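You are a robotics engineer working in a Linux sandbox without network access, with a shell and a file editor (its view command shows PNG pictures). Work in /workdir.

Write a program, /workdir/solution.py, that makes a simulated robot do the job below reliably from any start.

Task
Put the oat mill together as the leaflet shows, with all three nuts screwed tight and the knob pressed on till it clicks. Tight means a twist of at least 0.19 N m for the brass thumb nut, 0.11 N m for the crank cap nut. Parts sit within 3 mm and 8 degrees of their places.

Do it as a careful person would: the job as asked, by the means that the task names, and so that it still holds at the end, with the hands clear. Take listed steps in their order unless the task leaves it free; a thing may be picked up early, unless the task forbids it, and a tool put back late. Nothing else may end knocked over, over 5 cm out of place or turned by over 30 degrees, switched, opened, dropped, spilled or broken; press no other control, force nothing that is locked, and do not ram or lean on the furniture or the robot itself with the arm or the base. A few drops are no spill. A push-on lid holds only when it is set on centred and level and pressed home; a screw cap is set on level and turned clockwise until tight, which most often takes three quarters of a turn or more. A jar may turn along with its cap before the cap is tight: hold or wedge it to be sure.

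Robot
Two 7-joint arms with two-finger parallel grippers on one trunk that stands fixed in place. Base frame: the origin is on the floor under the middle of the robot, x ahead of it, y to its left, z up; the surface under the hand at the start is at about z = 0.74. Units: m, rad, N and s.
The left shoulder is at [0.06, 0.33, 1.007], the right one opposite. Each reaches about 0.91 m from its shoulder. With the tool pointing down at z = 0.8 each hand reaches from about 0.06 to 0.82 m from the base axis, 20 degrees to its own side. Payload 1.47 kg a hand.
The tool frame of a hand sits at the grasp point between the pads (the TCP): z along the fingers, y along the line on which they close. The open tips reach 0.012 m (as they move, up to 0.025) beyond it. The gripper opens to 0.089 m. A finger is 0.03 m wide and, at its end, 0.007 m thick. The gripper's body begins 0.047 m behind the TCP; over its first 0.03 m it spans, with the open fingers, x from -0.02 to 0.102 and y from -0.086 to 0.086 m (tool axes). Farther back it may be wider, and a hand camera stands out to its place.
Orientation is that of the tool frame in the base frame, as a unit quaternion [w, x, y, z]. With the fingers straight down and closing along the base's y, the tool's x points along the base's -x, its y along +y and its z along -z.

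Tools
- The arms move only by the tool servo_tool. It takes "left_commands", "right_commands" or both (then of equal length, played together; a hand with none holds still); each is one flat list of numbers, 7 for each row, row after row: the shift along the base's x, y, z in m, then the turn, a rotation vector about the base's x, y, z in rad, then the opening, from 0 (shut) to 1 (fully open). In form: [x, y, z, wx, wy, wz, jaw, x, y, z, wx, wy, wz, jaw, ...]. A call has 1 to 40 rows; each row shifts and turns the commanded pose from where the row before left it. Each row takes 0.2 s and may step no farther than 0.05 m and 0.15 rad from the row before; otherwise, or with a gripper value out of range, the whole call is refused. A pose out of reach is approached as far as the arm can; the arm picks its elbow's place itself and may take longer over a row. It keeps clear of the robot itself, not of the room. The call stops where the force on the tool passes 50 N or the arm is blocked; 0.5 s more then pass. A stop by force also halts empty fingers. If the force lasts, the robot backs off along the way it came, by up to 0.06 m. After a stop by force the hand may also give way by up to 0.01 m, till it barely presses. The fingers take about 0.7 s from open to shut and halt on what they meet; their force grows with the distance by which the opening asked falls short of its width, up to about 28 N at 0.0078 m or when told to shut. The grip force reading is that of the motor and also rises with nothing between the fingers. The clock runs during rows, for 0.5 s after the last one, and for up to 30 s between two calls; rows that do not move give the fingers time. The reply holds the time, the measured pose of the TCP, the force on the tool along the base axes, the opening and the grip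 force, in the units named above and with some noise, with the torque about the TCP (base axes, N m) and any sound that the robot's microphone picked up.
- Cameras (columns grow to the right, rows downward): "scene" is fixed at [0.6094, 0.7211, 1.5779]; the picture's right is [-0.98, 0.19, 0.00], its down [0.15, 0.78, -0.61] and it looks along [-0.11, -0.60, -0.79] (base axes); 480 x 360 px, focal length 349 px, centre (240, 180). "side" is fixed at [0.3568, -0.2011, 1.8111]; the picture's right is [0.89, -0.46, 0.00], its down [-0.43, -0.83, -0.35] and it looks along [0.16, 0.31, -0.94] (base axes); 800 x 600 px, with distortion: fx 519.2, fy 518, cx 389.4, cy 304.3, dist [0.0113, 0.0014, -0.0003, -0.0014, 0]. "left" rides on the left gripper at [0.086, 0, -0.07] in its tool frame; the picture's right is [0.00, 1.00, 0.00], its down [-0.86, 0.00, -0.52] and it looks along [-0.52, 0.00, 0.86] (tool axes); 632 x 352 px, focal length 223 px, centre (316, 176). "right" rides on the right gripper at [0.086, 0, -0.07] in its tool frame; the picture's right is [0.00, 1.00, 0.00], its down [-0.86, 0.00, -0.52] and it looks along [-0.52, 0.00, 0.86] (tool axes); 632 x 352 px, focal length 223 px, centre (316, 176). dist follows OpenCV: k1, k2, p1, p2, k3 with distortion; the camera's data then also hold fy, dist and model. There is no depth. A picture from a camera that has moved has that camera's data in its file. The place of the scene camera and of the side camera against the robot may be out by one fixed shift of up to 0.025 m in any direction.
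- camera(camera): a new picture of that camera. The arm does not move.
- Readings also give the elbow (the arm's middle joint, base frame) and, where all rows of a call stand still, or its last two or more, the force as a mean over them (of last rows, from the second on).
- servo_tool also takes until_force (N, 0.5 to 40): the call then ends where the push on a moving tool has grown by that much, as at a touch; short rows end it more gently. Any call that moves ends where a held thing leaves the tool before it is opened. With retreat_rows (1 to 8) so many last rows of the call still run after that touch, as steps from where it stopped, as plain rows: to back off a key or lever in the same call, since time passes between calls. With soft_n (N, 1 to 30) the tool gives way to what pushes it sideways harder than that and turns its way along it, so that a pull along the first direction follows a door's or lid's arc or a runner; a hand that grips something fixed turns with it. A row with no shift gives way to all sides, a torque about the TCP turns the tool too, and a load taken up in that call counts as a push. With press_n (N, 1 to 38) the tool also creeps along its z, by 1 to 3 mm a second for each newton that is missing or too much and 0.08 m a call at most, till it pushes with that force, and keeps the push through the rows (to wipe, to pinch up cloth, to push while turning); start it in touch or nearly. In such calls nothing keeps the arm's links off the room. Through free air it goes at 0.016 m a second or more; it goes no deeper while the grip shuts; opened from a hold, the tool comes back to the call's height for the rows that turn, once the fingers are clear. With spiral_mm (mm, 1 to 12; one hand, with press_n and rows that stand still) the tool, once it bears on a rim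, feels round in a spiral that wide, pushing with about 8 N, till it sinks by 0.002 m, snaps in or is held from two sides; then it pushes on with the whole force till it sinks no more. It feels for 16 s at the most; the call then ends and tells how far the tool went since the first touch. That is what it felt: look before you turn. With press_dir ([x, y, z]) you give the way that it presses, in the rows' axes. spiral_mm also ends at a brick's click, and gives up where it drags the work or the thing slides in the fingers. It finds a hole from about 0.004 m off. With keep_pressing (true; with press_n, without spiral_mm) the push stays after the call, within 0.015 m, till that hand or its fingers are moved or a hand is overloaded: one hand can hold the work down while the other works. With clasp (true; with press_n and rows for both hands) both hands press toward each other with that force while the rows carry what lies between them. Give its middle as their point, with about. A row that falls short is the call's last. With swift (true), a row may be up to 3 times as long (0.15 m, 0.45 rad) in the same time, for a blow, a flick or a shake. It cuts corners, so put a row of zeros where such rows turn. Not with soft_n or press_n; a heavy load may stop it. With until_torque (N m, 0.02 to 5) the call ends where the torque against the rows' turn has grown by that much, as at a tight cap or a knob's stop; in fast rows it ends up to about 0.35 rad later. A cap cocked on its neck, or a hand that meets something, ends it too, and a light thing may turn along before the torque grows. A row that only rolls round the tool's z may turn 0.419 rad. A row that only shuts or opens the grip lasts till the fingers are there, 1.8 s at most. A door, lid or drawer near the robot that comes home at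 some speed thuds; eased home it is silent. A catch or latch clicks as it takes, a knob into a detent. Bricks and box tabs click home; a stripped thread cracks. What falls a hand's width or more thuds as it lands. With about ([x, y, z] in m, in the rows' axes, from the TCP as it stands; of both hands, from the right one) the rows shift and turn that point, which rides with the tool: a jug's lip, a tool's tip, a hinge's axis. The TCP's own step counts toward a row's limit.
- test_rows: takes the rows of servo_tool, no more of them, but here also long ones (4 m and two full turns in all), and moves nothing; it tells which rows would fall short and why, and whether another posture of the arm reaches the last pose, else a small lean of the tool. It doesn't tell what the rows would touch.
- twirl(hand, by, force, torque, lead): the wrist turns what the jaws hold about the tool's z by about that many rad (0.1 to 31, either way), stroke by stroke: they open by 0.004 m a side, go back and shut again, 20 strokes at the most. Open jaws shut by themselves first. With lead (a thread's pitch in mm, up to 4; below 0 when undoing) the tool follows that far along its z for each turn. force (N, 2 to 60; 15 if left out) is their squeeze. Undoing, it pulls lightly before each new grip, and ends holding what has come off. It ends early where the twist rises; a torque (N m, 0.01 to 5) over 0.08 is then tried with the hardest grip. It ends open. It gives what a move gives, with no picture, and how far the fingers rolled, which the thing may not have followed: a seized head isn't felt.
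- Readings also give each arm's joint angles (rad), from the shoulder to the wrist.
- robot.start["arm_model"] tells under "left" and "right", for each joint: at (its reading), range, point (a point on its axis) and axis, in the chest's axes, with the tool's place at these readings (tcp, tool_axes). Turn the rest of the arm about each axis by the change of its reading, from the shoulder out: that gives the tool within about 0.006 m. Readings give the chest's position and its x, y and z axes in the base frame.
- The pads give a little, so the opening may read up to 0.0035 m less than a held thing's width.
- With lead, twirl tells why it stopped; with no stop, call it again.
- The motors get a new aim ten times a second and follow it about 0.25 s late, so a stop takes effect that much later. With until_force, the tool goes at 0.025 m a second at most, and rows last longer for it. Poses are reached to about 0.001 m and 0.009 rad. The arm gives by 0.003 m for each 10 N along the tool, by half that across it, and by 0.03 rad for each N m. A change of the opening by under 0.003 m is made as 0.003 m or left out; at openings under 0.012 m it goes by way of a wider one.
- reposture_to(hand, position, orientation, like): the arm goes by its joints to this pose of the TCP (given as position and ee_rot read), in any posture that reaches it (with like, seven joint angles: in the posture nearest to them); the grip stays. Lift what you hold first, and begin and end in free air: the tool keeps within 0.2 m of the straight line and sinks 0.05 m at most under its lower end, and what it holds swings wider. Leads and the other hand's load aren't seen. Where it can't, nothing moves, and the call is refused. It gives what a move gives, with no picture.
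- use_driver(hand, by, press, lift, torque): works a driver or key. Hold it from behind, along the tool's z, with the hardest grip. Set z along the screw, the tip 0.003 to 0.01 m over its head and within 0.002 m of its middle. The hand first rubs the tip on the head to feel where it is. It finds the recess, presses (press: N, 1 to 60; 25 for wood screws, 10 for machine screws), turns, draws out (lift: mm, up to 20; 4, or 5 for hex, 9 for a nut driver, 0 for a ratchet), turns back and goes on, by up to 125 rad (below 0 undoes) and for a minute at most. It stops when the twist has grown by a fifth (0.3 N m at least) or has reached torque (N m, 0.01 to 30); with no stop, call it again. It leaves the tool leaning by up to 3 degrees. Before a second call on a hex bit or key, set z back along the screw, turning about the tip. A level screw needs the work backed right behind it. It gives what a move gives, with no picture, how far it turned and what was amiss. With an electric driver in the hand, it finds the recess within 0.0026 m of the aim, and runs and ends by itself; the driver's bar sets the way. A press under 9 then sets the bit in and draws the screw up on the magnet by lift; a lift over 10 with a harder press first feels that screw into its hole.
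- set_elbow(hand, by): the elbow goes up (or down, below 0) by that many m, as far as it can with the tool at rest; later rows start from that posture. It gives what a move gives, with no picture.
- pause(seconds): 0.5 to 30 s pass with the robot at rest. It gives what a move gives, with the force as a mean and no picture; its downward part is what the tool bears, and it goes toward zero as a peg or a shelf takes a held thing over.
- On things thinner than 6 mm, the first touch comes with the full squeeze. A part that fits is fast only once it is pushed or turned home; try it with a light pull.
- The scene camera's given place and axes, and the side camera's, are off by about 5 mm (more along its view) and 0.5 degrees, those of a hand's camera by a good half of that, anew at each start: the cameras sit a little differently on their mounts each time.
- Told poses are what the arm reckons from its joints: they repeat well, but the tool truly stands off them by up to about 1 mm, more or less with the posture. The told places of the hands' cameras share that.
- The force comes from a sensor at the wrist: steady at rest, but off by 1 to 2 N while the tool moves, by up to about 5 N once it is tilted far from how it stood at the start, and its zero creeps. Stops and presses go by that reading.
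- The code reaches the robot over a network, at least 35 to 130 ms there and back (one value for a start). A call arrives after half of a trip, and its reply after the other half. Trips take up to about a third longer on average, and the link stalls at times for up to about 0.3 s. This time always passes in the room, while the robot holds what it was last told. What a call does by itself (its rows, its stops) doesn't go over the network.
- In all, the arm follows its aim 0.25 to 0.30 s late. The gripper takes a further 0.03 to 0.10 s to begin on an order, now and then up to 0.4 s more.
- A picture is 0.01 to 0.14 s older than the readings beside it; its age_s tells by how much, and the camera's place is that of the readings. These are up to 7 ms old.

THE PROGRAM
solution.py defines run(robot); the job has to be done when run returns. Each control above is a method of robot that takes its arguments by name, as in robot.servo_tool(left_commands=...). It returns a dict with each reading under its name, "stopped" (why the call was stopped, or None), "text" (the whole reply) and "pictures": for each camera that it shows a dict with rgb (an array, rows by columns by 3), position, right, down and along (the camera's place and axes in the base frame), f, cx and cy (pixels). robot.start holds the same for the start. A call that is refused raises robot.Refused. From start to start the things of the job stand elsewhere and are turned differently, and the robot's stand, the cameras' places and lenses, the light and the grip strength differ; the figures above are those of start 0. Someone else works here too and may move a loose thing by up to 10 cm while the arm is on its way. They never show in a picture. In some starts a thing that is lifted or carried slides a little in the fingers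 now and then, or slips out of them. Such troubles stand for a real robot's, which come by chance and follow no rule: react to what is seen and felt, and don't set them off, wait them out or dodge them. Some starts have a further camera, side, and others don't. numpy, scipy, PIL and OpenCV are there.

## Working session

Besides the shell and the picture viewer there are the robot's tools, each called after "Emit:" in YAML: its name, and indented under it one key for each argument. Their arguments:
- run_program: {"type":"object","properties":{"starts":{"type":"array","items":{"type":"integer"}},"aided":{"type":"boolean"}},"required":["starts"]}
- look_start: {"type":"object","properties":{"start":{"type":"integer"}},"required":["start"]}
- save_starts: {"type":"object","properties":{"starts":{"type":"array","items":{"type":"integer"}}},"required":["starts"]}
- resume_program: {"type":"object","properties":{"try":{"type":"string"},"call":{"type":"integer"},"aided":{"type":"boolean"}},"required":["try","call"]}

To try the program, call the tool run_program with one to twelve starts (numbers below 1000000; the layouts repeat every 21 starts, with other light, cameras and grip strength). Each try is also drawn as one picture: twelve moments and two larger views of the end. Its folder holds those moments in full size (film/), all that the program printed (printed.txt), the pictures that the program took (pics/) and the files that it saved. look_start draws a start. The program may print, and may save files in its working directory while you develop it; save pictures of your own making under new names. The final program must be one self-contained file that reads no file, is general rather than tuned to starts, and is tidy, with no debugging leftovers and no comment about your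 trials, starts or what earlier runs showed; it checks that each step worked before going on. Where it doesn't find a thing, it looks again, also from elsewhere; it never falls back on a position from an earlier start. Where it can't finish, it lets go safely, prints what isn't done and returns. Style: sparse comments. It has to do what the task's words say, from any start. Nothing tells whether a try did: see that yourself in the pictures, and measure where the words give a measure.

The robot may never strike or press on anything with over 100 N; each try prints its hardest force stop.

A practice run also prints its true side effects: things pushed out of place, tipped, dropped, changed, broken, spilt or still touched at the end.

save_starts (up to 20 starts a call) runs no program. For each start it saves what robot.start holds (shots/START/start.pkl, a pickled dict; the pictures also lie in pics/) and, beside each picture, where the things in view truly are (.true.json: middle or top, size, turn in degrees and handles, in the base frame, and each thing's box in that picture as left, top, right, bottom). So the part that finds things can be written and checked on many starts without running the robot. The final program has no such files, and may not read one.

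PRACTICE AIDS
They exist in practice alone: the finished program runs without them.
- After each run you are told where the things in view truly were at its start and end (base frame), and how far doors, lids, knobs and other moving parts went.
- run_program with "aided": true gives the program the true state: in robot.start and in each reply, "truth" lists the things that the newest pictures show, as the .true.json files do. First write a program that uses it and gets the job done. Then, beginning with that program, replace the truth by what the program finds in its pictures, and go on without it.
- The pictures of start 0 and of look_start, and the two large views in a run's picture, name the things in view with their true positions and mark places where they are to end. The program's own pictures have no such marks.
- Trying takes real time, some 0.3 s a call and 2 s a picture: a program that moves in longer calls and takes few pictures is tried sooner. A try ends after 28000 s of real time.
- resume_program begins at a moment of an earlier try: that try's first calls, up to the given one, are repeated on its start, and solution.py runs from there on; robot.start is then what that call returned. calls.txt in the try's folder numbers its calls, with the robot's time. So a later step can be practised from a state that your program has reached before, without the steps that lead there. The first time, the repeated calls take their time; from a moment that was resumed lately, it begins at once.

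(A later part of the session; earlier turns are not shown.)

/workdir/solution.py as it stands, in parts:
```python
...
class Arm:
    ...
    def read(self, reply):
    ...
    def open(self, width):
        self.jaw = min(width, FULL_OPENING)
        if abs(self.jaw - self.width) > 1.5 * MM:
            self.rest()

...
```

```bash
cd /workdir && cat mk.sh && ./mk.sh draw hook d1 </dev/null; wc -l solution.py src/*; rm -rf /tmp/src_36; cp -r src /tmp/src_36; python -c "import ast;ast.parse(open('solution.py').read())"
```

```text
#!/bin/sh
# usage: mk.sh [dev files]  -> solution.py
cd /workdir; cat src/*.py > solution.py; for f in "$@"; do echo >> solution.py; cat dev/$f.py >> solution.py; done; python -m py_compile solution.py
  2399 solution.py
   124 src/10_geometry.py
    60 src/15_hand.py
   220 src/20_shapes.py
   220 src/30_view.py
    67 src/35_calibrate.py
    56 src/40_kin.py
   156 src/41_arm.py
   179 src/50_bench.py
   250 src/60_find.py
   194 src/70_plan.py
   312 src/80_job.py
   438 src/90_mill.py
  4675 total
```

```bash
cd /workdir && cat src/80_job.py
```

```text
# Handling parts

# Lookouts of the left hand: ahead of the mill and to its left (m); yaw, pitch and roll (degrees).
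LOOKOUTS = [(-0.15, 0.4, 0, 0, 0), (-0.15, 0.26, 150, 0, 0), (-0.15, 0.13, -80, 0, -20), (-0.15, 0, -150, 0, 0),
            (-0.08, 0.03, -150, -22, 0), (-0.05, 0, -90, 20, 0), (0, 0.02, -30, 0, 0), (-0.03, 0.04, 80, 0, 20),
            (-0.08, 0.1, 150, -22, 0), (0, 0.16, 90, 20, 0), (0, 0.3, 150, 0, 0), (0, 0.4, 80, 0, 0), (0, 0.36, -80, 0, 0)]
SWERVES = [EZ, *(EZ + 0.5 * heading(circle(45) + np.pi))]


def lookouts(arm, mill, height):
    for ahead, aside, yaw, pitch, roll in LOOKOUTS:
        p = np.array([mill[0] + ahead, mill[1] + arm.sign * aside, height])
        T = upright_tool(p, bearing(p - arm.shoulder) + arm.sign * yaw * DEG)
        yield arm.drawn_in(T @ frame(R=rot(np.array([arm.sign * roll, pitch, 0]) * DEG)))


def is_short(A, B):
    return is_near(A, B, 0.12) and norm(rotvec(A @ inv(B))) < 0.1


def fit_load(arm, shape, T, view, shift, pitch):
    stiffness = leeway(shift, (0.1, pitch, 0.1 if arm.grip.flat else 2), upright_axes(T))
    return refine(shape, T, [view], stiffness, (2, 1.5, 1, 1), pivot=apply(inv(T), 0.017 * EZ))


def slide(shape, A, B):
    return norm(apply(A - B, shape.hull)).mean()


def seek_load(arm, model, before, view, least, reaches, rolls=(0,)):
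    """Where the picture shows the held part in the fingers, if it clearly is not where it was before."""
    shape, down = arm.held.shape, arm.pose[2, :3] * [-1, 0, -1]
    centre = apply(before, shape.centre)

    def merit(T):
        ways = apply(T - before, shape.hull)
        ways -= 0.8 * max(ways.mean(0) @ down, 0) * down
        return agreement(model, T, [view]) - 6 * norm(ways).mean() - 0.15 * (not purchase(arm.grip, inv(T @ arm.grip.frame)))

    guesses = list(scan(model, [before], centre + np.outer(np.arange(0, 0.035, 0.7 * MM), down), [view]))
    for reach in reaches:
        shifts = lattice(*reach * np.array([(-0.02, -0.016), (0.02, 0.028)]), 0.8 * MM).reshape(-1, 3)[:, [0, 2, 1]]
        pitches = reach * np.arange(-8, 9) * min(1.2 * MM / shape.radius, 3 * DEG)
        turns = [frame(R=rot(pitch * EY)) @ before @ spin(roll * DEG) for pitch in pitches for roll in rolls]
        guesses += sorted(scan(model, turns, centre + shifts, [view]), key=by_rating)[-3:]
    after = max((fit_load(arm, model, T, view, (2, 0.05, 2), 3) for _, T in guesses), key=merit)
    return after if merit(after) > max(merit(before) + 0.1, least) else before


class Hands:
    """Moves both arms about the bench, looks for things, takes them and sets them down."""

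    def __init__(self, robot, parts):
        self.robot, self.parts = robot, parts
        self.arms = [Arm(robot, side) for side in ("left", "right")]
        self.bench = None
        self.sightings = []
        self.searches = 0

    def route(self, arm, goal):
        """Clear ways up from the arm's start and from its goal, so high that it can swing across between their tops."""
        boxes = arm.boxes()
        points = np.concatenate([self.bench.obstacles()] + [other.skin() for other in self.arms if other is not arm])
        tree = cKDTree(points)

        def gaps(Ts, enough):
            return np.minimum(self.bench.gaps(Ts, boxes, points, enough), arm.forearm_gaps(Ts, tree) + 0.01)

        def clear(path, margin):
            return gaps(path, max(margin, 0) + MM).min() >= margin

        ends = np.array([arm.aim, goal])
        if is_short(*ends) and clear(line(*ends, 0.01), 7 * MM):
            return ends[:, None]
        for margin, slack in ((25 * MM, 2 * MM), (10 * MM, 3 * MM), (10 * MM, 10 * MM)):
            up, down = ways = [arm.aim], [goal]
            for height in np.arange(ends[:, 2, 3].min(), self.bench.table + 0.42, 0.025):
                for way, least in zip(ways, gaps(ends, 5 * MM) - slack):
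                    rise = height - way[-1][2, 3]
                    steps = (arm.drawn_in(shifted(way[-1], rise * swerve)) for swerve in SWERVES if rise > MM)
                    way += itertools.islice((T for T in steps if clear(line(way[-1], T, 0.01), least)), 1)
                if arm.reaches(down[-1][None])[0] and clear(arm.sweep(up[-1], down[-1]), margin):
                    return ways
        raise Refusal("there is no clear way for the hand")

    def with_room(self, arm, T):
        """T, raised and drawn in as far as it takes for the hand to stand free; None if that does not help."""
        Ts = np.array([arm.drawn_in(shifted(T, rise * EZ)) for rise in np.arange(0, 0.25, 0.015)])
        points = self.bench.obstacles()
        free = arm.reaches(Ts) & (self.bench.gaps(Ts, arm.boxes(), points, 0.012) > 0.01) & (arm.forearm_gaps(Ts, cKDTree(points)) > 0)
        return Ts[np.argmax(free)] if free.any() else None

    def travel(self, arm, goal):
        for other in self.arms:
            if other is not arm and goal is not arm.parking and not other.steadying:
                self.park(other)

        def check(stopped):
            if stopped:
                raise Trouble("the arm was stopped on its way")

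        for _ in range(3):
            up, down = self.route(arm, goal)
            if len(up) == 1:
                break
            check(arm.follow(polyline(up, 0.03)[1:]))
        if not is_short(arm.aim, down[-1]):
            check(arm.reposture(down[-1]))
        if not is_near(arm.aim, goal, 0.3 * MM):
            check(arm.follow([*polyline([arm.aim, *down[::-1]], 0.03)[1:], goal]))

    def park(self, arm):
        if not is_near(arm.pose, arm.parking, 0.02):
            self.travel(arm, arm.parking)

    def views_from(self, arm, poses):
        views = []
        for T in poses:
            T = self.with_room(arm, T)
            if T is not None:
                with contextlib.suppress(Refusal):
                    self.travel(arm, T)
                    views.append(arm.look())
        return views

    def side_views(self, arm, T):
        return self.views_from(arm, [T @ frame(side * EY) for side in (-0.05, 0.05)])

    def views_round(self, point):
        """Pictures of the point from all sides; an overexposed camera gets help from the other hand's."""
        views = []
        for arm in sorted(self.arms, key=lambda arm: norm(arm.shoulder - point)):
            arm.open(FULL_OPENING)
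            yaws = bearing(point - arm.shoulder) + np.array([-150, -90, -30, 30, 90, 150]) * DEG
            views += self.views_from(arm, upright_tool(point + 0.04 * heading(yaws) + 0.12 * EZ, yaws))
            if views and not arm.camera.dazzled:
                break
        return views

    def missing(self):
        known = self.bench.loose + self.bench.fitted + [arm.held for arm in self.arms if arm.held]
        return list((collections.Counter(self.parts) - collections.Counter(thing.shape for thing in known)).elements())

    def survey(self):
        for arm in self.arms:
            with contextlib.suppress(Refusal):
                arm.call("set_elbow", hand=arm.side, by=0.1)
            arm.reposture(arm.parking)
        mill = spot_base([*self.robot.start["pictures"].values(), self.robot.camera(camera="scene")["pictures"]["scene"]])
        views, cloud = [], []
        for arm in self.arms:
            own = []
            for T in lookouts(arm, MIDDLE_OF_REACH if mill is None else mill, TABLE_HEIGHT + 0.28):
                with contextlib.suppress(Trouble):
                    arm.reposture(T)
                    arm.rest(1)
                    own.append(arm.look())
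            arm.reposture(arm.parking)
            cloud.append(calibrate(own))
            views += own
        mill = spot_base([view.picture for view in views])
        if mill is None:
            raise Trouble("the mill's base is not in sight")
        self.bench = Bench(views, np.concatenate(cloud), mill)
        search = Search(self.bench, views)
        self.sightings = search.find(self.parts)
        self.follow_up()
        self.bench.scenery = np.r_[self.bench.scenery, search.strangers()]

    def is_gone(self, thing, views):
        """Whether the pictures show the thing's place well enough to tell that it is no longer there."""
        shape, others = thing.shape, self.bench.around(thing, 0.15)
        views = [view for view in views if norm(view.eye - thing.centre) < 0.45
                 and len(view.edges(shape, thing.pose, others)[0]) > 0.5 * len(shape.edges(apply(inv(thing.pose), view.eye))[0])]
        if not views:
            return False
        T = refine(shape, thing.pose, views, leeway((1, 1, 0.3), 0.5), (2, 1.5, 1), others)
        return clearness(shape, T, views, others) < 0.5 or not is_near(T, thing.pose, 6 * MM)

    def take_stock(self, views, focus=None):
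        gone = [thing for thing in self.bench.loose if self.is_gone(thing, views)]
        self.bench.loose = [thing for thing in self.bench.loose if thing not in gone]
        self.sightings += [Sighting(0.5, thing) for thing in gone]
        if self.missing() and views:
            self.sightings += Search(self.bench, views, focus).find(self.missing(), self.searches)

    def follow_up(self, point=None):
        """Looks closely at the point, and then wherever a missing part may have been sighted."""
        visited, tries = [], collections.Counter()
        while True:
            if point is not None:
                visited.append(np.r_[point[:2], self.bench.table])
                self.take_stock(self.views_round(visited[-1]), visited[-1])
            self.sightings = [Sighting(rating, thing) for rating, thing in self.sightings
                              if thing.shape in self.missing() and tries[thing.shape] < 3 + self.parts.count(thing.shape)
                              and all(norm((thing.centre - spot)[:2]) > 0.04 for spot in visited)]
            if not self.sightings:
                return
            thing = max(self.sightings, key=by_rating).thing
            tries[thing.shape] += 1
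            point = thing.centre

    def look_again(self, thing):
        self.bench.loose.remove(thing)
        self.follow_up(thing.centre)

    def look_everywhere(self):
        views = []
        self.searches += 1
        for arm in self.arms:
            arm.open(FULL_OPENING)
            middle = self.bench.base.centre + np.random.uniform(-0.04, 0.04, 3)
            views += self.views_from(arm, lookouts(arm, middle, self.bench.table + 0.26))
        self.take_stock(views)
        self.follow_up()

    def pick(self, thing, plan):
        arm, shape, bench = plan.arm, thing.shape, self.bench
        level = lean(thing.pose) < 0.5 * DEG and shape is not CRANK
        stiffness = leeway((5, 5, 0.1), (0.1, 0.1, 3)) if level else leeway((4, 4, 0.7), 3)
        before = self.with_room(arm, thing.pose @ plan.grasp @ frame(-0.06 * EZ))
        if before is None:
            raise Trouble(f"there is no room over the {shape.name}")
        arm.open(FULL_OPENING if not level else plan.grip.width + plan.spread)
        views = [] if level else self.side_views(arm, before)
        arm.open(plan.grip.width + plan.spread)
        self.travel(arm, before)
        views.append(arm.look())
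        for other in bench.loose:
            if norm(other.centre - thing.centre) < 0.15 and self.is_gone(other, views):
                self.look_again(other)
                raise Trouble(f"the {other.shape.name} has been moved")
        others = bench.around(thing)
        thing.pose = refine(shape, thing.pose, views, stiffness, others=others)
        grasp = thing.pose @ plan.grasp
        arm.move(grasp @ frame(-0.04 * EZ), rest=0)
        blocked = arm.move(grasp, step=4 * MM, until_force=6)
        if not blocked:
            views.append(arm.look())
            if shape is CONE:
                thing.pose = aligned(shape, thing.pose, views, others)
            thing.pose = refine(shape, thing.pose, views, stiffness, (2, 1.5, 1, 1), others)
            arm.open(0)
        if blocked or abs(arm.width + MM - plan.grip.width) > 3.5 * MM:
            arm.open(plan.grip.width + plan.spread)
            arm.move(grasp @ frame(-0.04 * EZ), step=8 * MM)
            bench.failed_grasps.append(grasp)
            self.look_again(thing)
            raise Trouble(f"the fingers missed the {shape.name}")
        bench.loose.remove(thing)
        arm.held, arm.grip = Thing(shape, squared(plan.grip, inv(arm.pose) @ thing.pose)), plan.grip
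        width, view = arm.width, arm.look().from_tool()
        arm.held.pose = fit_load(arm, shape, arm.held.pose, view, (0.3, 0.5, 0.2), 0.2 if level else 1)
        arm.tracing = Tracing(shape, arm.held.pose, view)
        arm.move(shifted(grasp, LIFT * EZ), step=6 * MM)
        slid = self.check_load(arm, arm.look())
        if (slid > MM and purchase(plan.grip, inv(arm.held.pose @ plan.grip.frame)) < 3) or arm.width < width - 2 * MM:
            arm.move(grasp, step=2 * MM, until_force=3)
            self.let_go(arm)
            arm.lost = thing
            raise Trouble(f"the {shape.name} slid in the fingers")

    def check_load(self, arm, view):
        """Corrects where the part sits in the fingers and returns how far it has slid."""
        shape, tracing, view = arm.held.shape, arm.tracing, view.from_tool()
        before = fit_load(arm, tracing, arm.held.pose, view, (0.3, 0.05, 0.1), 0.2)
        after = seek_load(arm, tracing, before, view, 0.55 * tracing.at_best, [0.3, 1])
        if agreement(tracing, after, [view]) < 0.3 * tracing.at_best:
            after = seek_load(arm, shape, before, view, 0.7 * LOOKS[shape].edges, [0.2], range(-20, 40, 10) if shape is CONE else [0])
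            if after is not before:
                arm.tracing = Tracing(shape, after, view)
        arm.held.pose = after
        return slide(shape, before, after)

    def best_turn(self, arm, site, rise=0.0):
        """The turn about its own axis with which the held part is best left at the site."""
        options = spin(circle(arm.held.shape.period / DEG or 5))
        boxes = swept_boxes(arm.grip.width, arm.grip.width + RELEASE)
        return options[site.choose([arm], shifted(site.pose, rise * EZ) @ options @ inv(arm.held.pose), boxes)[1]]

    def let_go(self, arm):
        thing, arm.held = arm.load, None
        arm.open(arm.grip.width + RELEASE)
        arm.move(shifted(arm.aim, LIFT * EZ), step=8 * MM)
        return thing

    def set_down(self, arm, sites):
        for site in sites:
            with contextlib.suppress(Trouble):
                pose = site.pose @ self.best_turn(arm, site, 3 * MM)
                break
        else:
            raise Trouble(f"there is no place for the {arm.held.shape.name}")
        self.travel(arm, shifted(pose, 0.02 * EZ) @ inv(arm.held.pose))
        self.check_load(arm, arm.look())
        arm.move(shifted(pose, -4 * MM * EZ) @ inv(arm.held.pose), step=1.5 * MM, until_force=3)
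        thing = self.let_go(arm)
        if lean(thing.pose) < 5 * DEG:
            self.bench.loose.append(Thing(thing.shape, self.bench.levelled(thing.shape, thing.pose)))
        else:
            self.follow_up(thing.centre)

    def put_aside(self, arm):
        bench, shape = self.bench, arm.held.shape
        holder = [Site(bench, bench.fixtures[0].pose, LIFT)] * (shape is AXLE)
        choices = [rests(shape, *way) for way in ((0, 0), (90, 0), (90, 10))[shape is AXLE:1 if shape.long else 3]]
        R = arm.load.pose[:3, :3]
        choices += [spin(circle(60)) @ frame(R=rot(share * swing(R[:, 2], EZ)) @ R) for share in (0.7, 0)]
        self.set_down(arm, itertools.chain(holder, (site for ways in choices for spot in bench.free_spots(shape, 5)
                                                    for site in resting_sites(bench, arm.held, spot, ways))))
```

```bash
cd /workdir && head -c 29000 src/90_mill.py
```

```text
# The mill

Step = collections.namedtuple("Step", "shape x seat lips torque", defaults=(None,))
Step.__doc__ = "A part's place in the mill (mm), and the heights at which it meets other parts on its way down."

LEFT_ROD, BOTH_RODS, RIGHT_ROD = ((thread, 168) for thread in THREADS.values())
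AXLE_TOP, HEX_TOP = (AXLE, 189), (AXLE, 178)
LEAFLET = [Step(CUP, 0, 20, [(BASE, 23)]),
           Step(SIEVE, 0, 51, [(CUP, 57)]),
           Step(POST, -ROD_X, 20, [LEFT_ROD]),
           Step(POST, ROD_X, 20, [RIGHT_ROD]),
           Step(DECK, 0, 76, [BOTH_RODS]),
           Step(AXLE, 0, 76, [(DECK, 88)]),
           Step(CONE, 0, 91, [AXLE_TOP, HEX_TOP]),
           Step(RING, 0, 88, [AXLE_TOP, (DECK, 96)]),
           Step(HOPPER, 0, 96, [AXLE_TOP, (RING, 110)]),
           Step(POST, -ROD_X, 88, [LEFT_ROD]),
           Step(POST, ROD_X, 88, [RIGHT_ROD]),
           Step(BRIDGE, 0, 144, [AXLE_TOP, HEX_TOP, BOTH_RODS]),
           Step(NUT, -ROD_X, 156, [LEFT_ROD], 0.19),
           Step(NUT, ROD_X, 156, [RIGHT_ROD], 0.19),
           Step(CRANK, 0, 156, [AXLE_TOP, HEX_TOP]),
           Step(CAP, 0, 180, [(CRANK, 189)], 0.11),
           Step(KNOB, PIN_X, 179, [(CRANK, 195)])]
THREAD, PITCH = 6.4, 1
SLOW, BRISK = 1.6, 5
TORQUE_RESERVE = 1.45
LOOSENESS = {AXLE: leeway((1, 1, 0.3), (1, 1, 0.3)), CRANK: leeway((2, 2, 0.3), (1, 1, 5)),
             **dict.fromkeys(THREADS.values(), leeway((0.7, 0.7, 0.5), (0.02, 0.02, 0.2)))}
SIDE_GIVE = 0.15 * MM
SIDE_PLAY = 0.55 * MM
TWIST_PLAY = {CONE: 7 * DEG, CRANK: 7 * DEG, RING: 2 * DEG, DECK: 0.5 * DEG, BRIDGE: 0.5 * DEG}


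class Groping:
    """The odds of where a hole lies against where it was seen, as sideways shifts and a twist in units of the play."""

    def __init__(self, shape, seen, ledge):
        self.seen, self.ledge = frame(seen[:3, 3], spin(bearing(seen[:3, 0]))), ledge
        self.play = np.array([SIDE_PLAY, SIDE_PLAY, TWIST_PLAY.get(shape, 1)])
        steps = np.arange(-6, 6.1, 0.5)
        self.guesses = np.array(list(itertools.product(steps, steps, steps[3:-3] if shape in TWIST_PLAY else [0])))
        self.odds = np.exp(-norm(self.guesses * [0.8, 0.8, 0.4 if shape in (CONE, CRANK) else 1.2]))
        self.heights, self.distances = [], []

    def away_from(self, pose):
        return self.guesses - np.r_[(pose - self.seen)[:2, 3], rotvec(pose @ inv(self.seen))[2]] / self.play

    def note_push(self, pose, push):
        self.odds *= np.exp(np.clip(norm(push) - 0.7, 0, 1.3) * np.tanh(self.away_from(pose) @ unit(push)))

    def note_catch(self, pose):
        away = norm(self.away_from(pose))
        self.heights.append(pose[2, 3])
        self.distances.append(SIDE_PLAY * away)
        self.odds *= 1 - 0.97 * np.exp(-(away / 1.3) ** 4)

    def chamfer_hint(self):
        """How much likelier each guess is if a chamfer explains the heights at which the part caught."""
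        depths = np.mean(self.heights) - self.heights
        expected = (2.5 * MM - np.array(self.distances)).clip(0, 1.8 * MM)
        expected -= expected.mean(0)
        gain = (depths @ expected - (expected ** 2).sum(0) / 2) / (0.4 * MM) ** 2
        return 1 + np.exp(gain / max(1, gain.max() / 8))

    def next_try(self, z):
        guess = self.guesses[np.argmax(self.odds * self.chamfer_hint())]
        self.odds *= 1 - 0.5 * np.exp(-norm(self.guesses - guess) ** 4)
        x, y, twist = guess * self.play
        return frame((self.seen[0, 3] + x, self.seen[1, 3] + y, z), spin(twist) @ self.seen)


class Job(Hands):
    def __init__(self, robot):
        super().__init__(robot, [step.shape for step in LEAFLET])
        self.done = 0

    def mate(self, shape):
        return next(thing for thing in (self.bench.base, *self.bench.threads, *self.bench.fitted) if thing.shape is shape)

    def place_at(self, step, lip, height):
        """Pose of the part at this height in the mill when it is in line with the lip."""
        base, mate = self.bench.base.pose, self.mate(lip[0]).pose
        spot = apply(mate, [step.x * MM, 0, base[2, 3] + lip[1] * MM - mate[2, 3]])
        yaw = bearing(base[:3, 0])
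        if lip[0] is not AXLE or step.shape in (CONE, CRANK):
            yaw += wrap(bearing(mate[:3, 0]) - yaw, lip[0].period or 1e-6)
        return frame(np.r_[spot[:2], base[2, 3] + height * MM], spin(yaw))

    def resting(self, step):
        """Height at which the part comes to rest without being turned."""
        return step.seat + THREAD * bool(step.torque)

    def seat(self, step):
        return self.place_at(step, step.lips[-1], self.resting(step))

    def site(self, step, without=None):
        return Site(self.bench, self.seat(step), (step.lips[0][1] + 12 - self.resting(step)) * MM, without)

    def height(self, thing):
        """Height of the thing's foot in the mill; of a slat, that of its higher hole."""
        return (thing.pose[2, 3] - self.bench.base.pose[2, 3]) / MM + ROD_X * abs(thing.pose[2, 0]) * (thing.shape in SLATS)

    def locate_mill(self, views):
        """Shifts the base and all that is fitted to where the pictures show them; returns whether it was far."""
        base, fitted = self.bench.base, self.bench.fitted

        def fit(T):
            T = refine(BASE, T, views, leeway((3, 3, 1), (0.02, 0.02, 2)), others=fitted, pivot=0 * EZ)
            return agreement(BASE, T, views, fitted), T

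        match, T = fit(base.pose)
        if match < 0.5:
            spots = lattice(base.centre - 0.12, base.centre + 0.12, CELL).reshape(-1, 3) + base.centre * EZ
            _, guess = max(scan(BASE, spin(np.arange(-45, 46, 3) * DEG) @ base.pose, spots, views), key=by_rating)
            _, T = max((max(match + 0.15, 0.35), T), fit(guess), key=by_rating)
        far = not is_near(T, base.pose, 6 * MM)
        change = frame(np.r_[T[:2, 3], base.pose[2, 3]], spin(bearing(T[:3, 0]))) @ inv(base.pose)
        for thing in (base, *self.bench.threads, *fitted):
            thing.pose = change @ thing.pose
        return far

    def locate(self, thing, views):
        shape, others = thing.shape, self.bench.around(thing)
        if thing in self.bench.threads:
            thing.pose, others = self.bench.base.pose, self.bench.fitted
        stiffness = LOOSENESS.get(shape, leeway((2, 2, 0.02), (0.02, 0.02, 1)))
        thing.pose = refine(shape, thing.pose, views, stiffness, (3, 2, 1.5, 1, 1), others, pivot=0 * EZ)

    def find_crank(self):
        """Finds out where the crank has swung to, with the knob if that is on."""
        crank, last = self.mate(CRANK), self.bench.fitted[-1]
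        views = self.views_round(crank.centre)
        self.locate_mill(views)
        others = self.bench.around(crank)
        swung = [turned(crank.pose, angle * EZ, crank.pose[:3, 3]) for angle in circle(1.5)]
        crank.pose = max(swung, key=lambda T: max(clearness(CRANK, T, views, others), 0.3))
        self.locate(crank, views)
        if last.shape is KNOB:
            last.pose = self.seat(LEAFLET[-1])

    def fetch(self, step):
        for _ in range(4):
            if not any(thing.shape is step.shape for thing in self.bench.loose):
                self.look_everywhere()
            if not any(thing.shape is step.shape for thing in self.bench.loose):
                raise Trouble(f"the {step.shape.name} is nowhere to be seen")
            self.searches = 0
            plan, thing, pose, site = plan_fetch(self.bench, self.arms, step.shape, functools.partial(self.site, step))
            if plan.arm is None:
                self.look_again(thing)
                raise Trouble(f"the {step.shape.name} cannot be taken as it lies")
            thing.pose = pose
            self.pick(thing, plan)
            if site is None:
                return plan.arm
            self.set_down(plan.arm, [site])
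        raise Trouble(f"no good hold on the {step.shape.name}")

    def lower(self, arm, height, pace):
        """Lowers the held part, first easing it if it binds; returns whether it met something."""
        binds = norm(arm.side_push) > 2
        if binds:
            arm.move(shifted(arm.aim, SIDE_GIVE * arm.side_push), rest=0)
        drop = self.height(arm.load) - height
        stopped = drop > 1 and arm.move(shifted(arm.aim, -drop * MM * EZ), step=pace * MM, rest=3, until_force=8 if binds else 4 + pace / 2)
        return stopped or arm.push[2] > 1.2 + 0.4 * norm(arm.push[:2])

    def sink(self, arm, seen, height, enough, pace, patience=40):
        """Lowers the held part along the axis of the pose seen, feeling for the way where it catches; returns whether it landed."""
        shape, groping = arm.held.shape, None
        while groping and self.lower(arm, max(height, groping.ledge - 3), SLOW) or self.lower(arm, height, pace):
            if shape in SLATS or enough < self.height(arm.load) < (groping.ledge - 3 if groping else np.inf):
                self.check_load(arm, arm.look())
            ledge = self.height(arm.load)
            if ledge < enough:
                return True
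            if not patience:
                raise Stuck(f"the {shape.name} does not go in")
            if not groping or ledge < groping.ledge - 3:
                groping = Groping(shape, frame(seen[:3, 3], arm.load.pose) if groping else seen, ledge)
            groping.note_catch(arm.load.pose)
            groping.note_push(arm.load.pose, arm.side_push)
            target = groping.next_try(self.bench.base.pose[2, 3] + (ledge + 2) * MM)
            lag = (arm.aim - arm.pose)[:3, 3] * [1, 1, 0] + SIDE_GIVE * arm.side_push
            arm.settle(shifted(target @ inv(arm.held.pose), lag), 0, until_force=10)
            groping.note_push(arm.load.pose, arm.side_push)
            patience -= 1
        return False

    def insert(self, arm, step):
        turn, resting = self.best_turn(arm, self.site(step)), self.resting(step)

        def tool(lip, height):
            return self.place_at(step, lip, height) @ turn @ inv(arm.held.pose)

        first = step.lips[0]
        views = self.side_views(arm, tool(first, first[1] + 20))
        if views:
            self.check_load(arm, views[-1])
            if self.locate_mill(views):
                raise Trouble("the mill has been moved")
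        self.travel(arm, tool(first, first[1] + 12))
        arm.rest()
        arm.tare = arm.force
        for lip, below in zip(step.lips, [lip[1] + 3 for lip in step.lips[1:]] + [resting + 3]):
            self.sink(arm, arm.load.pose, lip[1] + 12, lip[1] + 14, BRISK)
            if lip is not HEX_TOP:
                views.append(arm.look())
                self.check_load(arm, views[-1])
                self.locate(self.mate(lip[0]), views)
                arm.settle(tool(lip, self.height(arm.load)))
            through = max(lip[1] - 14.5, below)
            self.sink(arm, self.place_at(step, lip, through) @ turn, through, through + 1.5, SLOW)
        inside = through < step.lips[-1][1] - 3.5
        try:
            self.sink(arm, arm.load.pose, resting + 8, resting + 10, BRISK)
            landed = self.sink(arm, arm.load.pose, resting - 6, resting + (1.5 if step.shape is CAP else 2.2), SLOW, 6 if inside else 40)
        except Stuck:
            if inside and self.height(arm.load) < resting + 11:
                arm.lost = self.let_go(arm)
            raise
        if step.shape in (NUT, CAP, KNOB) and not landed:
            raise Trouble(f"the {step.shape.name} has missed its place")
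        if step.shape is CRANK:
            self.straighten(arm, arm.load.pose)
        yaw = spin(bearing(self.let_go(arm).pose[:3, 0]))
        self.add_to_mill(Thing(step.shape, frame(self.seat(step)[:3, 3], yaw)))
        self.confirm(arm, arm.look())

    def add_to_mill(self, thing):
        self.bench.fitted.append(thing)
        if thing.shape is CONE:
            self.mate(AXLE).pose = frame(self.mate(AXLE).pose[:3, 3], thing.pose)

    def confirm(self, arm, view):
        thing = self.bench.fitted[-1]
        if self.is_gone(thing, [view]) and self.is_gone(thing, self.views_round(thing.centre)):
            arm.lost = self.bench.fitted.pop()
            raise Trouble(f"the {thing.shape.name} did not stay in its place")

    def askew(self, crank):
        return wrap(bearing(self.bench.base.pose[:3, 0]) - bearing(crank[:3, 0]))

    def straighten(self, arm, crank):
        """Turns the crank, held at this pose, in line with the bridge and returns its new pose."""
        before = arm.pose
        if abs(self.askew(crank)) > 2 * DEG:
            arm.move(turned(arm.aim, self.askew(crank) * EZ, crank[:3, 3]), step=3 * MM, until_force=6)
        return arm.pose @ inv(before) @ crank

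    def hold_crank(self, arms, grip, site):
        crank = self.mate(CRANK)
        _, arm, _, grasp, opening = plan_grasp(arms, CRANK, grip, site, site)
        if arm is None:
            raise Trouble("the crank cannot be held")
        arm.open(grip.width + opening)
        self.travel(arm, crank.pose @ grasp @ frame(-0.03 * EZ))
        self.locate(crank, [arm.look()])
        arm.steadying = True
        arm.move(crank.pose @ grasp, step=4 * MM, until_force=5)
        arm.open(0)
        if abs(arm.width - grip.width) > 3.7 * MM:
            raise Trouble("the fingers missed the crank")
        crank.pose = self.straighten(arm, crank.pose)

    def steady_crank(self, arm, wrench):
        """Takes the crank by its pin, from outside the room that the other hand needs for turning."""
        crank = self.mate(CRANK)
        rims = [(norm(abs(box[:, :2]).max(0)) + 0.015) * way + z * EZ for box in hand_boxes(CAP.grip.width + RELEASE)
                for z in np.arange(*box[:, 2], 0.01) for way in heading(circle(5))]
        self.hold_crank([arm], PIN_GRIP, Site(self.bench, crank.pose, 0.01, crank, apply(shifted(wrench, -THREAD * MM * EZ), rims)))

    def release_crank(self):
        for arm, other in itertools.permutations(self.arms):
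            if arm.steadying:
                self.park(other)
                arm.open(arm.width + 0.015)
                arm.move(arm.aim @ frame(-0.03 * EZ), step=8 * MM)
                arm.steadying = False

    def wrench(self, nut):
        """The arm and the grasp for turning the nut; at the end of its reach the hand has to lean a little."""
        grip, site = nut.shape.grip, Site(self.bench, nut.pose, 0.015, nut)
        tips = nut.pose[:3, 3] + (grip.low + 1.5) * MM * EZ
        for tilt in np.arange(9) * DEG:
            for arm in self.arms[:1] if nut.shape is CAP else sorted(self.arms, key=lambda arm: norm(tips - arm.shoulder)):
                outward = bearing(tips - arm.shoulder)
                Ts = upright_tool(tips + fingertip(grip.width) * EZ, outward + circle(30))
                Ts = turned(Ts, tilt * heading(outward - np.pi / 2), nut.centre)
                with contextlib.suppress(Trouble):
                    return arm, inv(nut.pose) @ Ts[site.choose([arm], Ts, hand_boxes(grip.width + RELEASE))[1]]
        raise Trouble(f"the {nut.shape.name} is out of reach")

    def screw(self, step, nut):
        grip, (arm, grasp) = nut.shape.grip, self.wrench(nut)
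        if nut.shape is CAP:
            self.find_crank()
            self.steady_crank(next(other for other in self.arms if other is not arm), nut.pose @ grasp)
        arm.open(grip.width + 14 * MM)
        self.travel(arm, shifted(nut.pose @ grasp, 0.015 * EZ))
        views = [arm.look()]
        self.locate_mill(views)
        self.locate(nut, views)
        tight = False
        for _ in range(5):
            if not tight:
                arm.move(frame((nut.pose @ grasp)[:3, 3], arm.aim), step=3 * MM, until_force=5)
                tight = "torque asked" in arm.call("twirl", hand=arm.side, by=25, lead=PITCH, torque=step.torque * TORQUE_RESERVE)
                arm.aim = arm.pose
                nut.pose = shifted(nut.pose, -min(PITCH * arm.rolled / (2 * np.pi), self.height(nut) - step.seat) * MM * EZ)
        arm.open(grip.width + 14 * MM)
        arm.move(shifted(arm.aim, 0.02 * EZ), step=8 * MM)
        view = arm.look()
        self.release_crank()
        if not tight or self.height(nut) > step.seat + 2:
            arm.lost = self.bench.fitted.pop()
            raise Trouble(f"the {nut.shape.name} is not screwed home")
        self.confirm(arm, view)

    def press(self, knob):
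        """Presses the knob on with the shut fingers, harder and harder until it clicks."""
        top = apply(knob.pose, KNOB.height * EZ)
        Ts = np.concatenate([upright_tool(top, circle(15)) @ frame(R=rot(pitch * EY)) for pitch in (0, 0.15)]) @ frame(-fingertip(0) * EZ)
        arm, k = Site(self.bench, knob.pose, 0.04, knob).choose(self.arms, Ts, hand_boxes(0))
        self.travel(arm, shifted(Ts[k], 0.012 * EZ))
        arm.open(0)
        touched = arm.move(shifted(Ts[k], -0.01 * EZ), step=1.2 * MM, until_force=3)
        for force in (8, 14, 19, 24, 29, 34, 38, 38):
            if touched and not self.clicked():
                arm.rest(6, press_n=force, press_dir=[0, 0, -1])
        arm.move(shifted(arm.aim, 0.06 * EZ), step=8 * MM)
        arm.aim = arm.pose
        view = arm.look()
        self.find_crank()
        if not self.clicked():
            self.confirm(arm, view)
            raise Trouble("the knob has not clicked")

    def square_crank(self, knob):
        crank = self.mate(CRANK)
        if abs(self.askew(crank.pose)) > 2 * DEG:
            self.hold_crank(self.arms, KNOB_GRIP, Site(self.bench, crank.pose, 0.01, knob))
            knob.pose = self.seat(LEAFLET[-1])
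            self.release_crank()

    def clicked(self):
        return any(sound in arm.heard for arm in self.arms for sound in ("snap", "click"))

    def find_on_mill(self, step, lost):
        """Whether a part that was lost on its way in has dropped to its seat or hangs above it."""
        shape, resting = step.shape, self.resting(step)
        seat = Thing(shape, self.seat(step))
        if norm((lost.pose - seat.pose)[:2, 3]) > 0.012:
            return False
        views, others = self.views_round(seat.centre), self.bench.around(seat, 0.15)
        rises = np.arange(step.seat - resting, step.lips[0][1] + 2 - resting)[:, None] * MM * EZ
        T = max(frame(seat.pose[:3, 3] + rises, lost.pose), key=lambda T: agreement(shape, T, views, others))
        thing = Thing(shape, refine(shape, aligned(shape, T, views, others), views, leeway(2, 5), others=others))
        if clearness(shape, thing.pose, views, others) < 0.65:
            return False
        if self.height(thing) < resting + 2.5 and lean(thing.pose) < 5 * DEG:
            self.add_to_mill(Thing(shape, frame(np.r_[seat.pose[:2, 3], thing.pose[2, 3]], spin(bearing(thing.pose[:3, 0])))))
        else:
            self.bench.loose.append(thing)
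        return True

    def recover(self):
        """Empties the hands and finds out what has become of a part that slipped or was dragged along."""
        fitted = self.bench.fitted
        self.release_crank()
        for arm in self.arms:
            if arm.held:
                self.put_aside(arm)
                if fitted and self.is_gone(fitted[-1], self.views_round(fitted[-1].centre)):
                    arm.lost, self.done = fitted.pop(), self.done - 1
            if arm.lost:
                lost, arm.lost = arm.lost, None
                if not self.find_on_mill(LEAFLET[self.done], lost):
                    self.follow_up(lost.centre)

    def fit_next(self):
        self.recover()
        step = LEAFLET[self.done]
        if len(self.bench.fitted) == self.done:
            if step.shape is KNOB:
                self.find_crank()
            arm = self.fetch(step)
            for each in self.arms:
                each.heard = ""
            self.insert(arm, step)
        if step.torque:
            self.screw(step, self.bench.fitted[-1])
        if step.shape is KNOB:
            self.press(self.bench.fitted[-1])
            with contextlib.suppress(Trouble):
                self.square_crank(self.bench.fitted[-1])
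        self.done += 1

    def assemble(self, count):
        while self.done < count:
            self.fit_next()

    def withdraw(self):
        self.release_crank()
        for arm in self.arms:
            if arm.held:
                with contextlib.suppress(Trouble):
                    self.put_aside(arm)
            if arm.held:
                arm.move(shifted(arm.aim, -0.4 * EZ), step=5 * MM, until_force=3)
                self.let_go(arm)
            self.park(arm)


def persist(action, tries):
    for _ in range(tries - 1):
        try:
            return action()
        except Trouble as trouble:
            print(f"Trying again: {trouble}.")
    return action()


def run(robot):
    job = Job(robot)
    try:
        persist(job.survey, 2)
        for count in range(1, len(LEAFLET) + 1):
            persist(functools.partial(job.assemble, count), 7)
        print("The mill is assembled.")
    except Trouble as trouble:
        print(f"Stopped: {trouble}. Not done: {', '.join(step.shape.name for step in LEAFLET[job.done:])}.")
    if job.bench:
        with contextlib.suppress(Trouble):
            persist(job.withdraw, 3)
```

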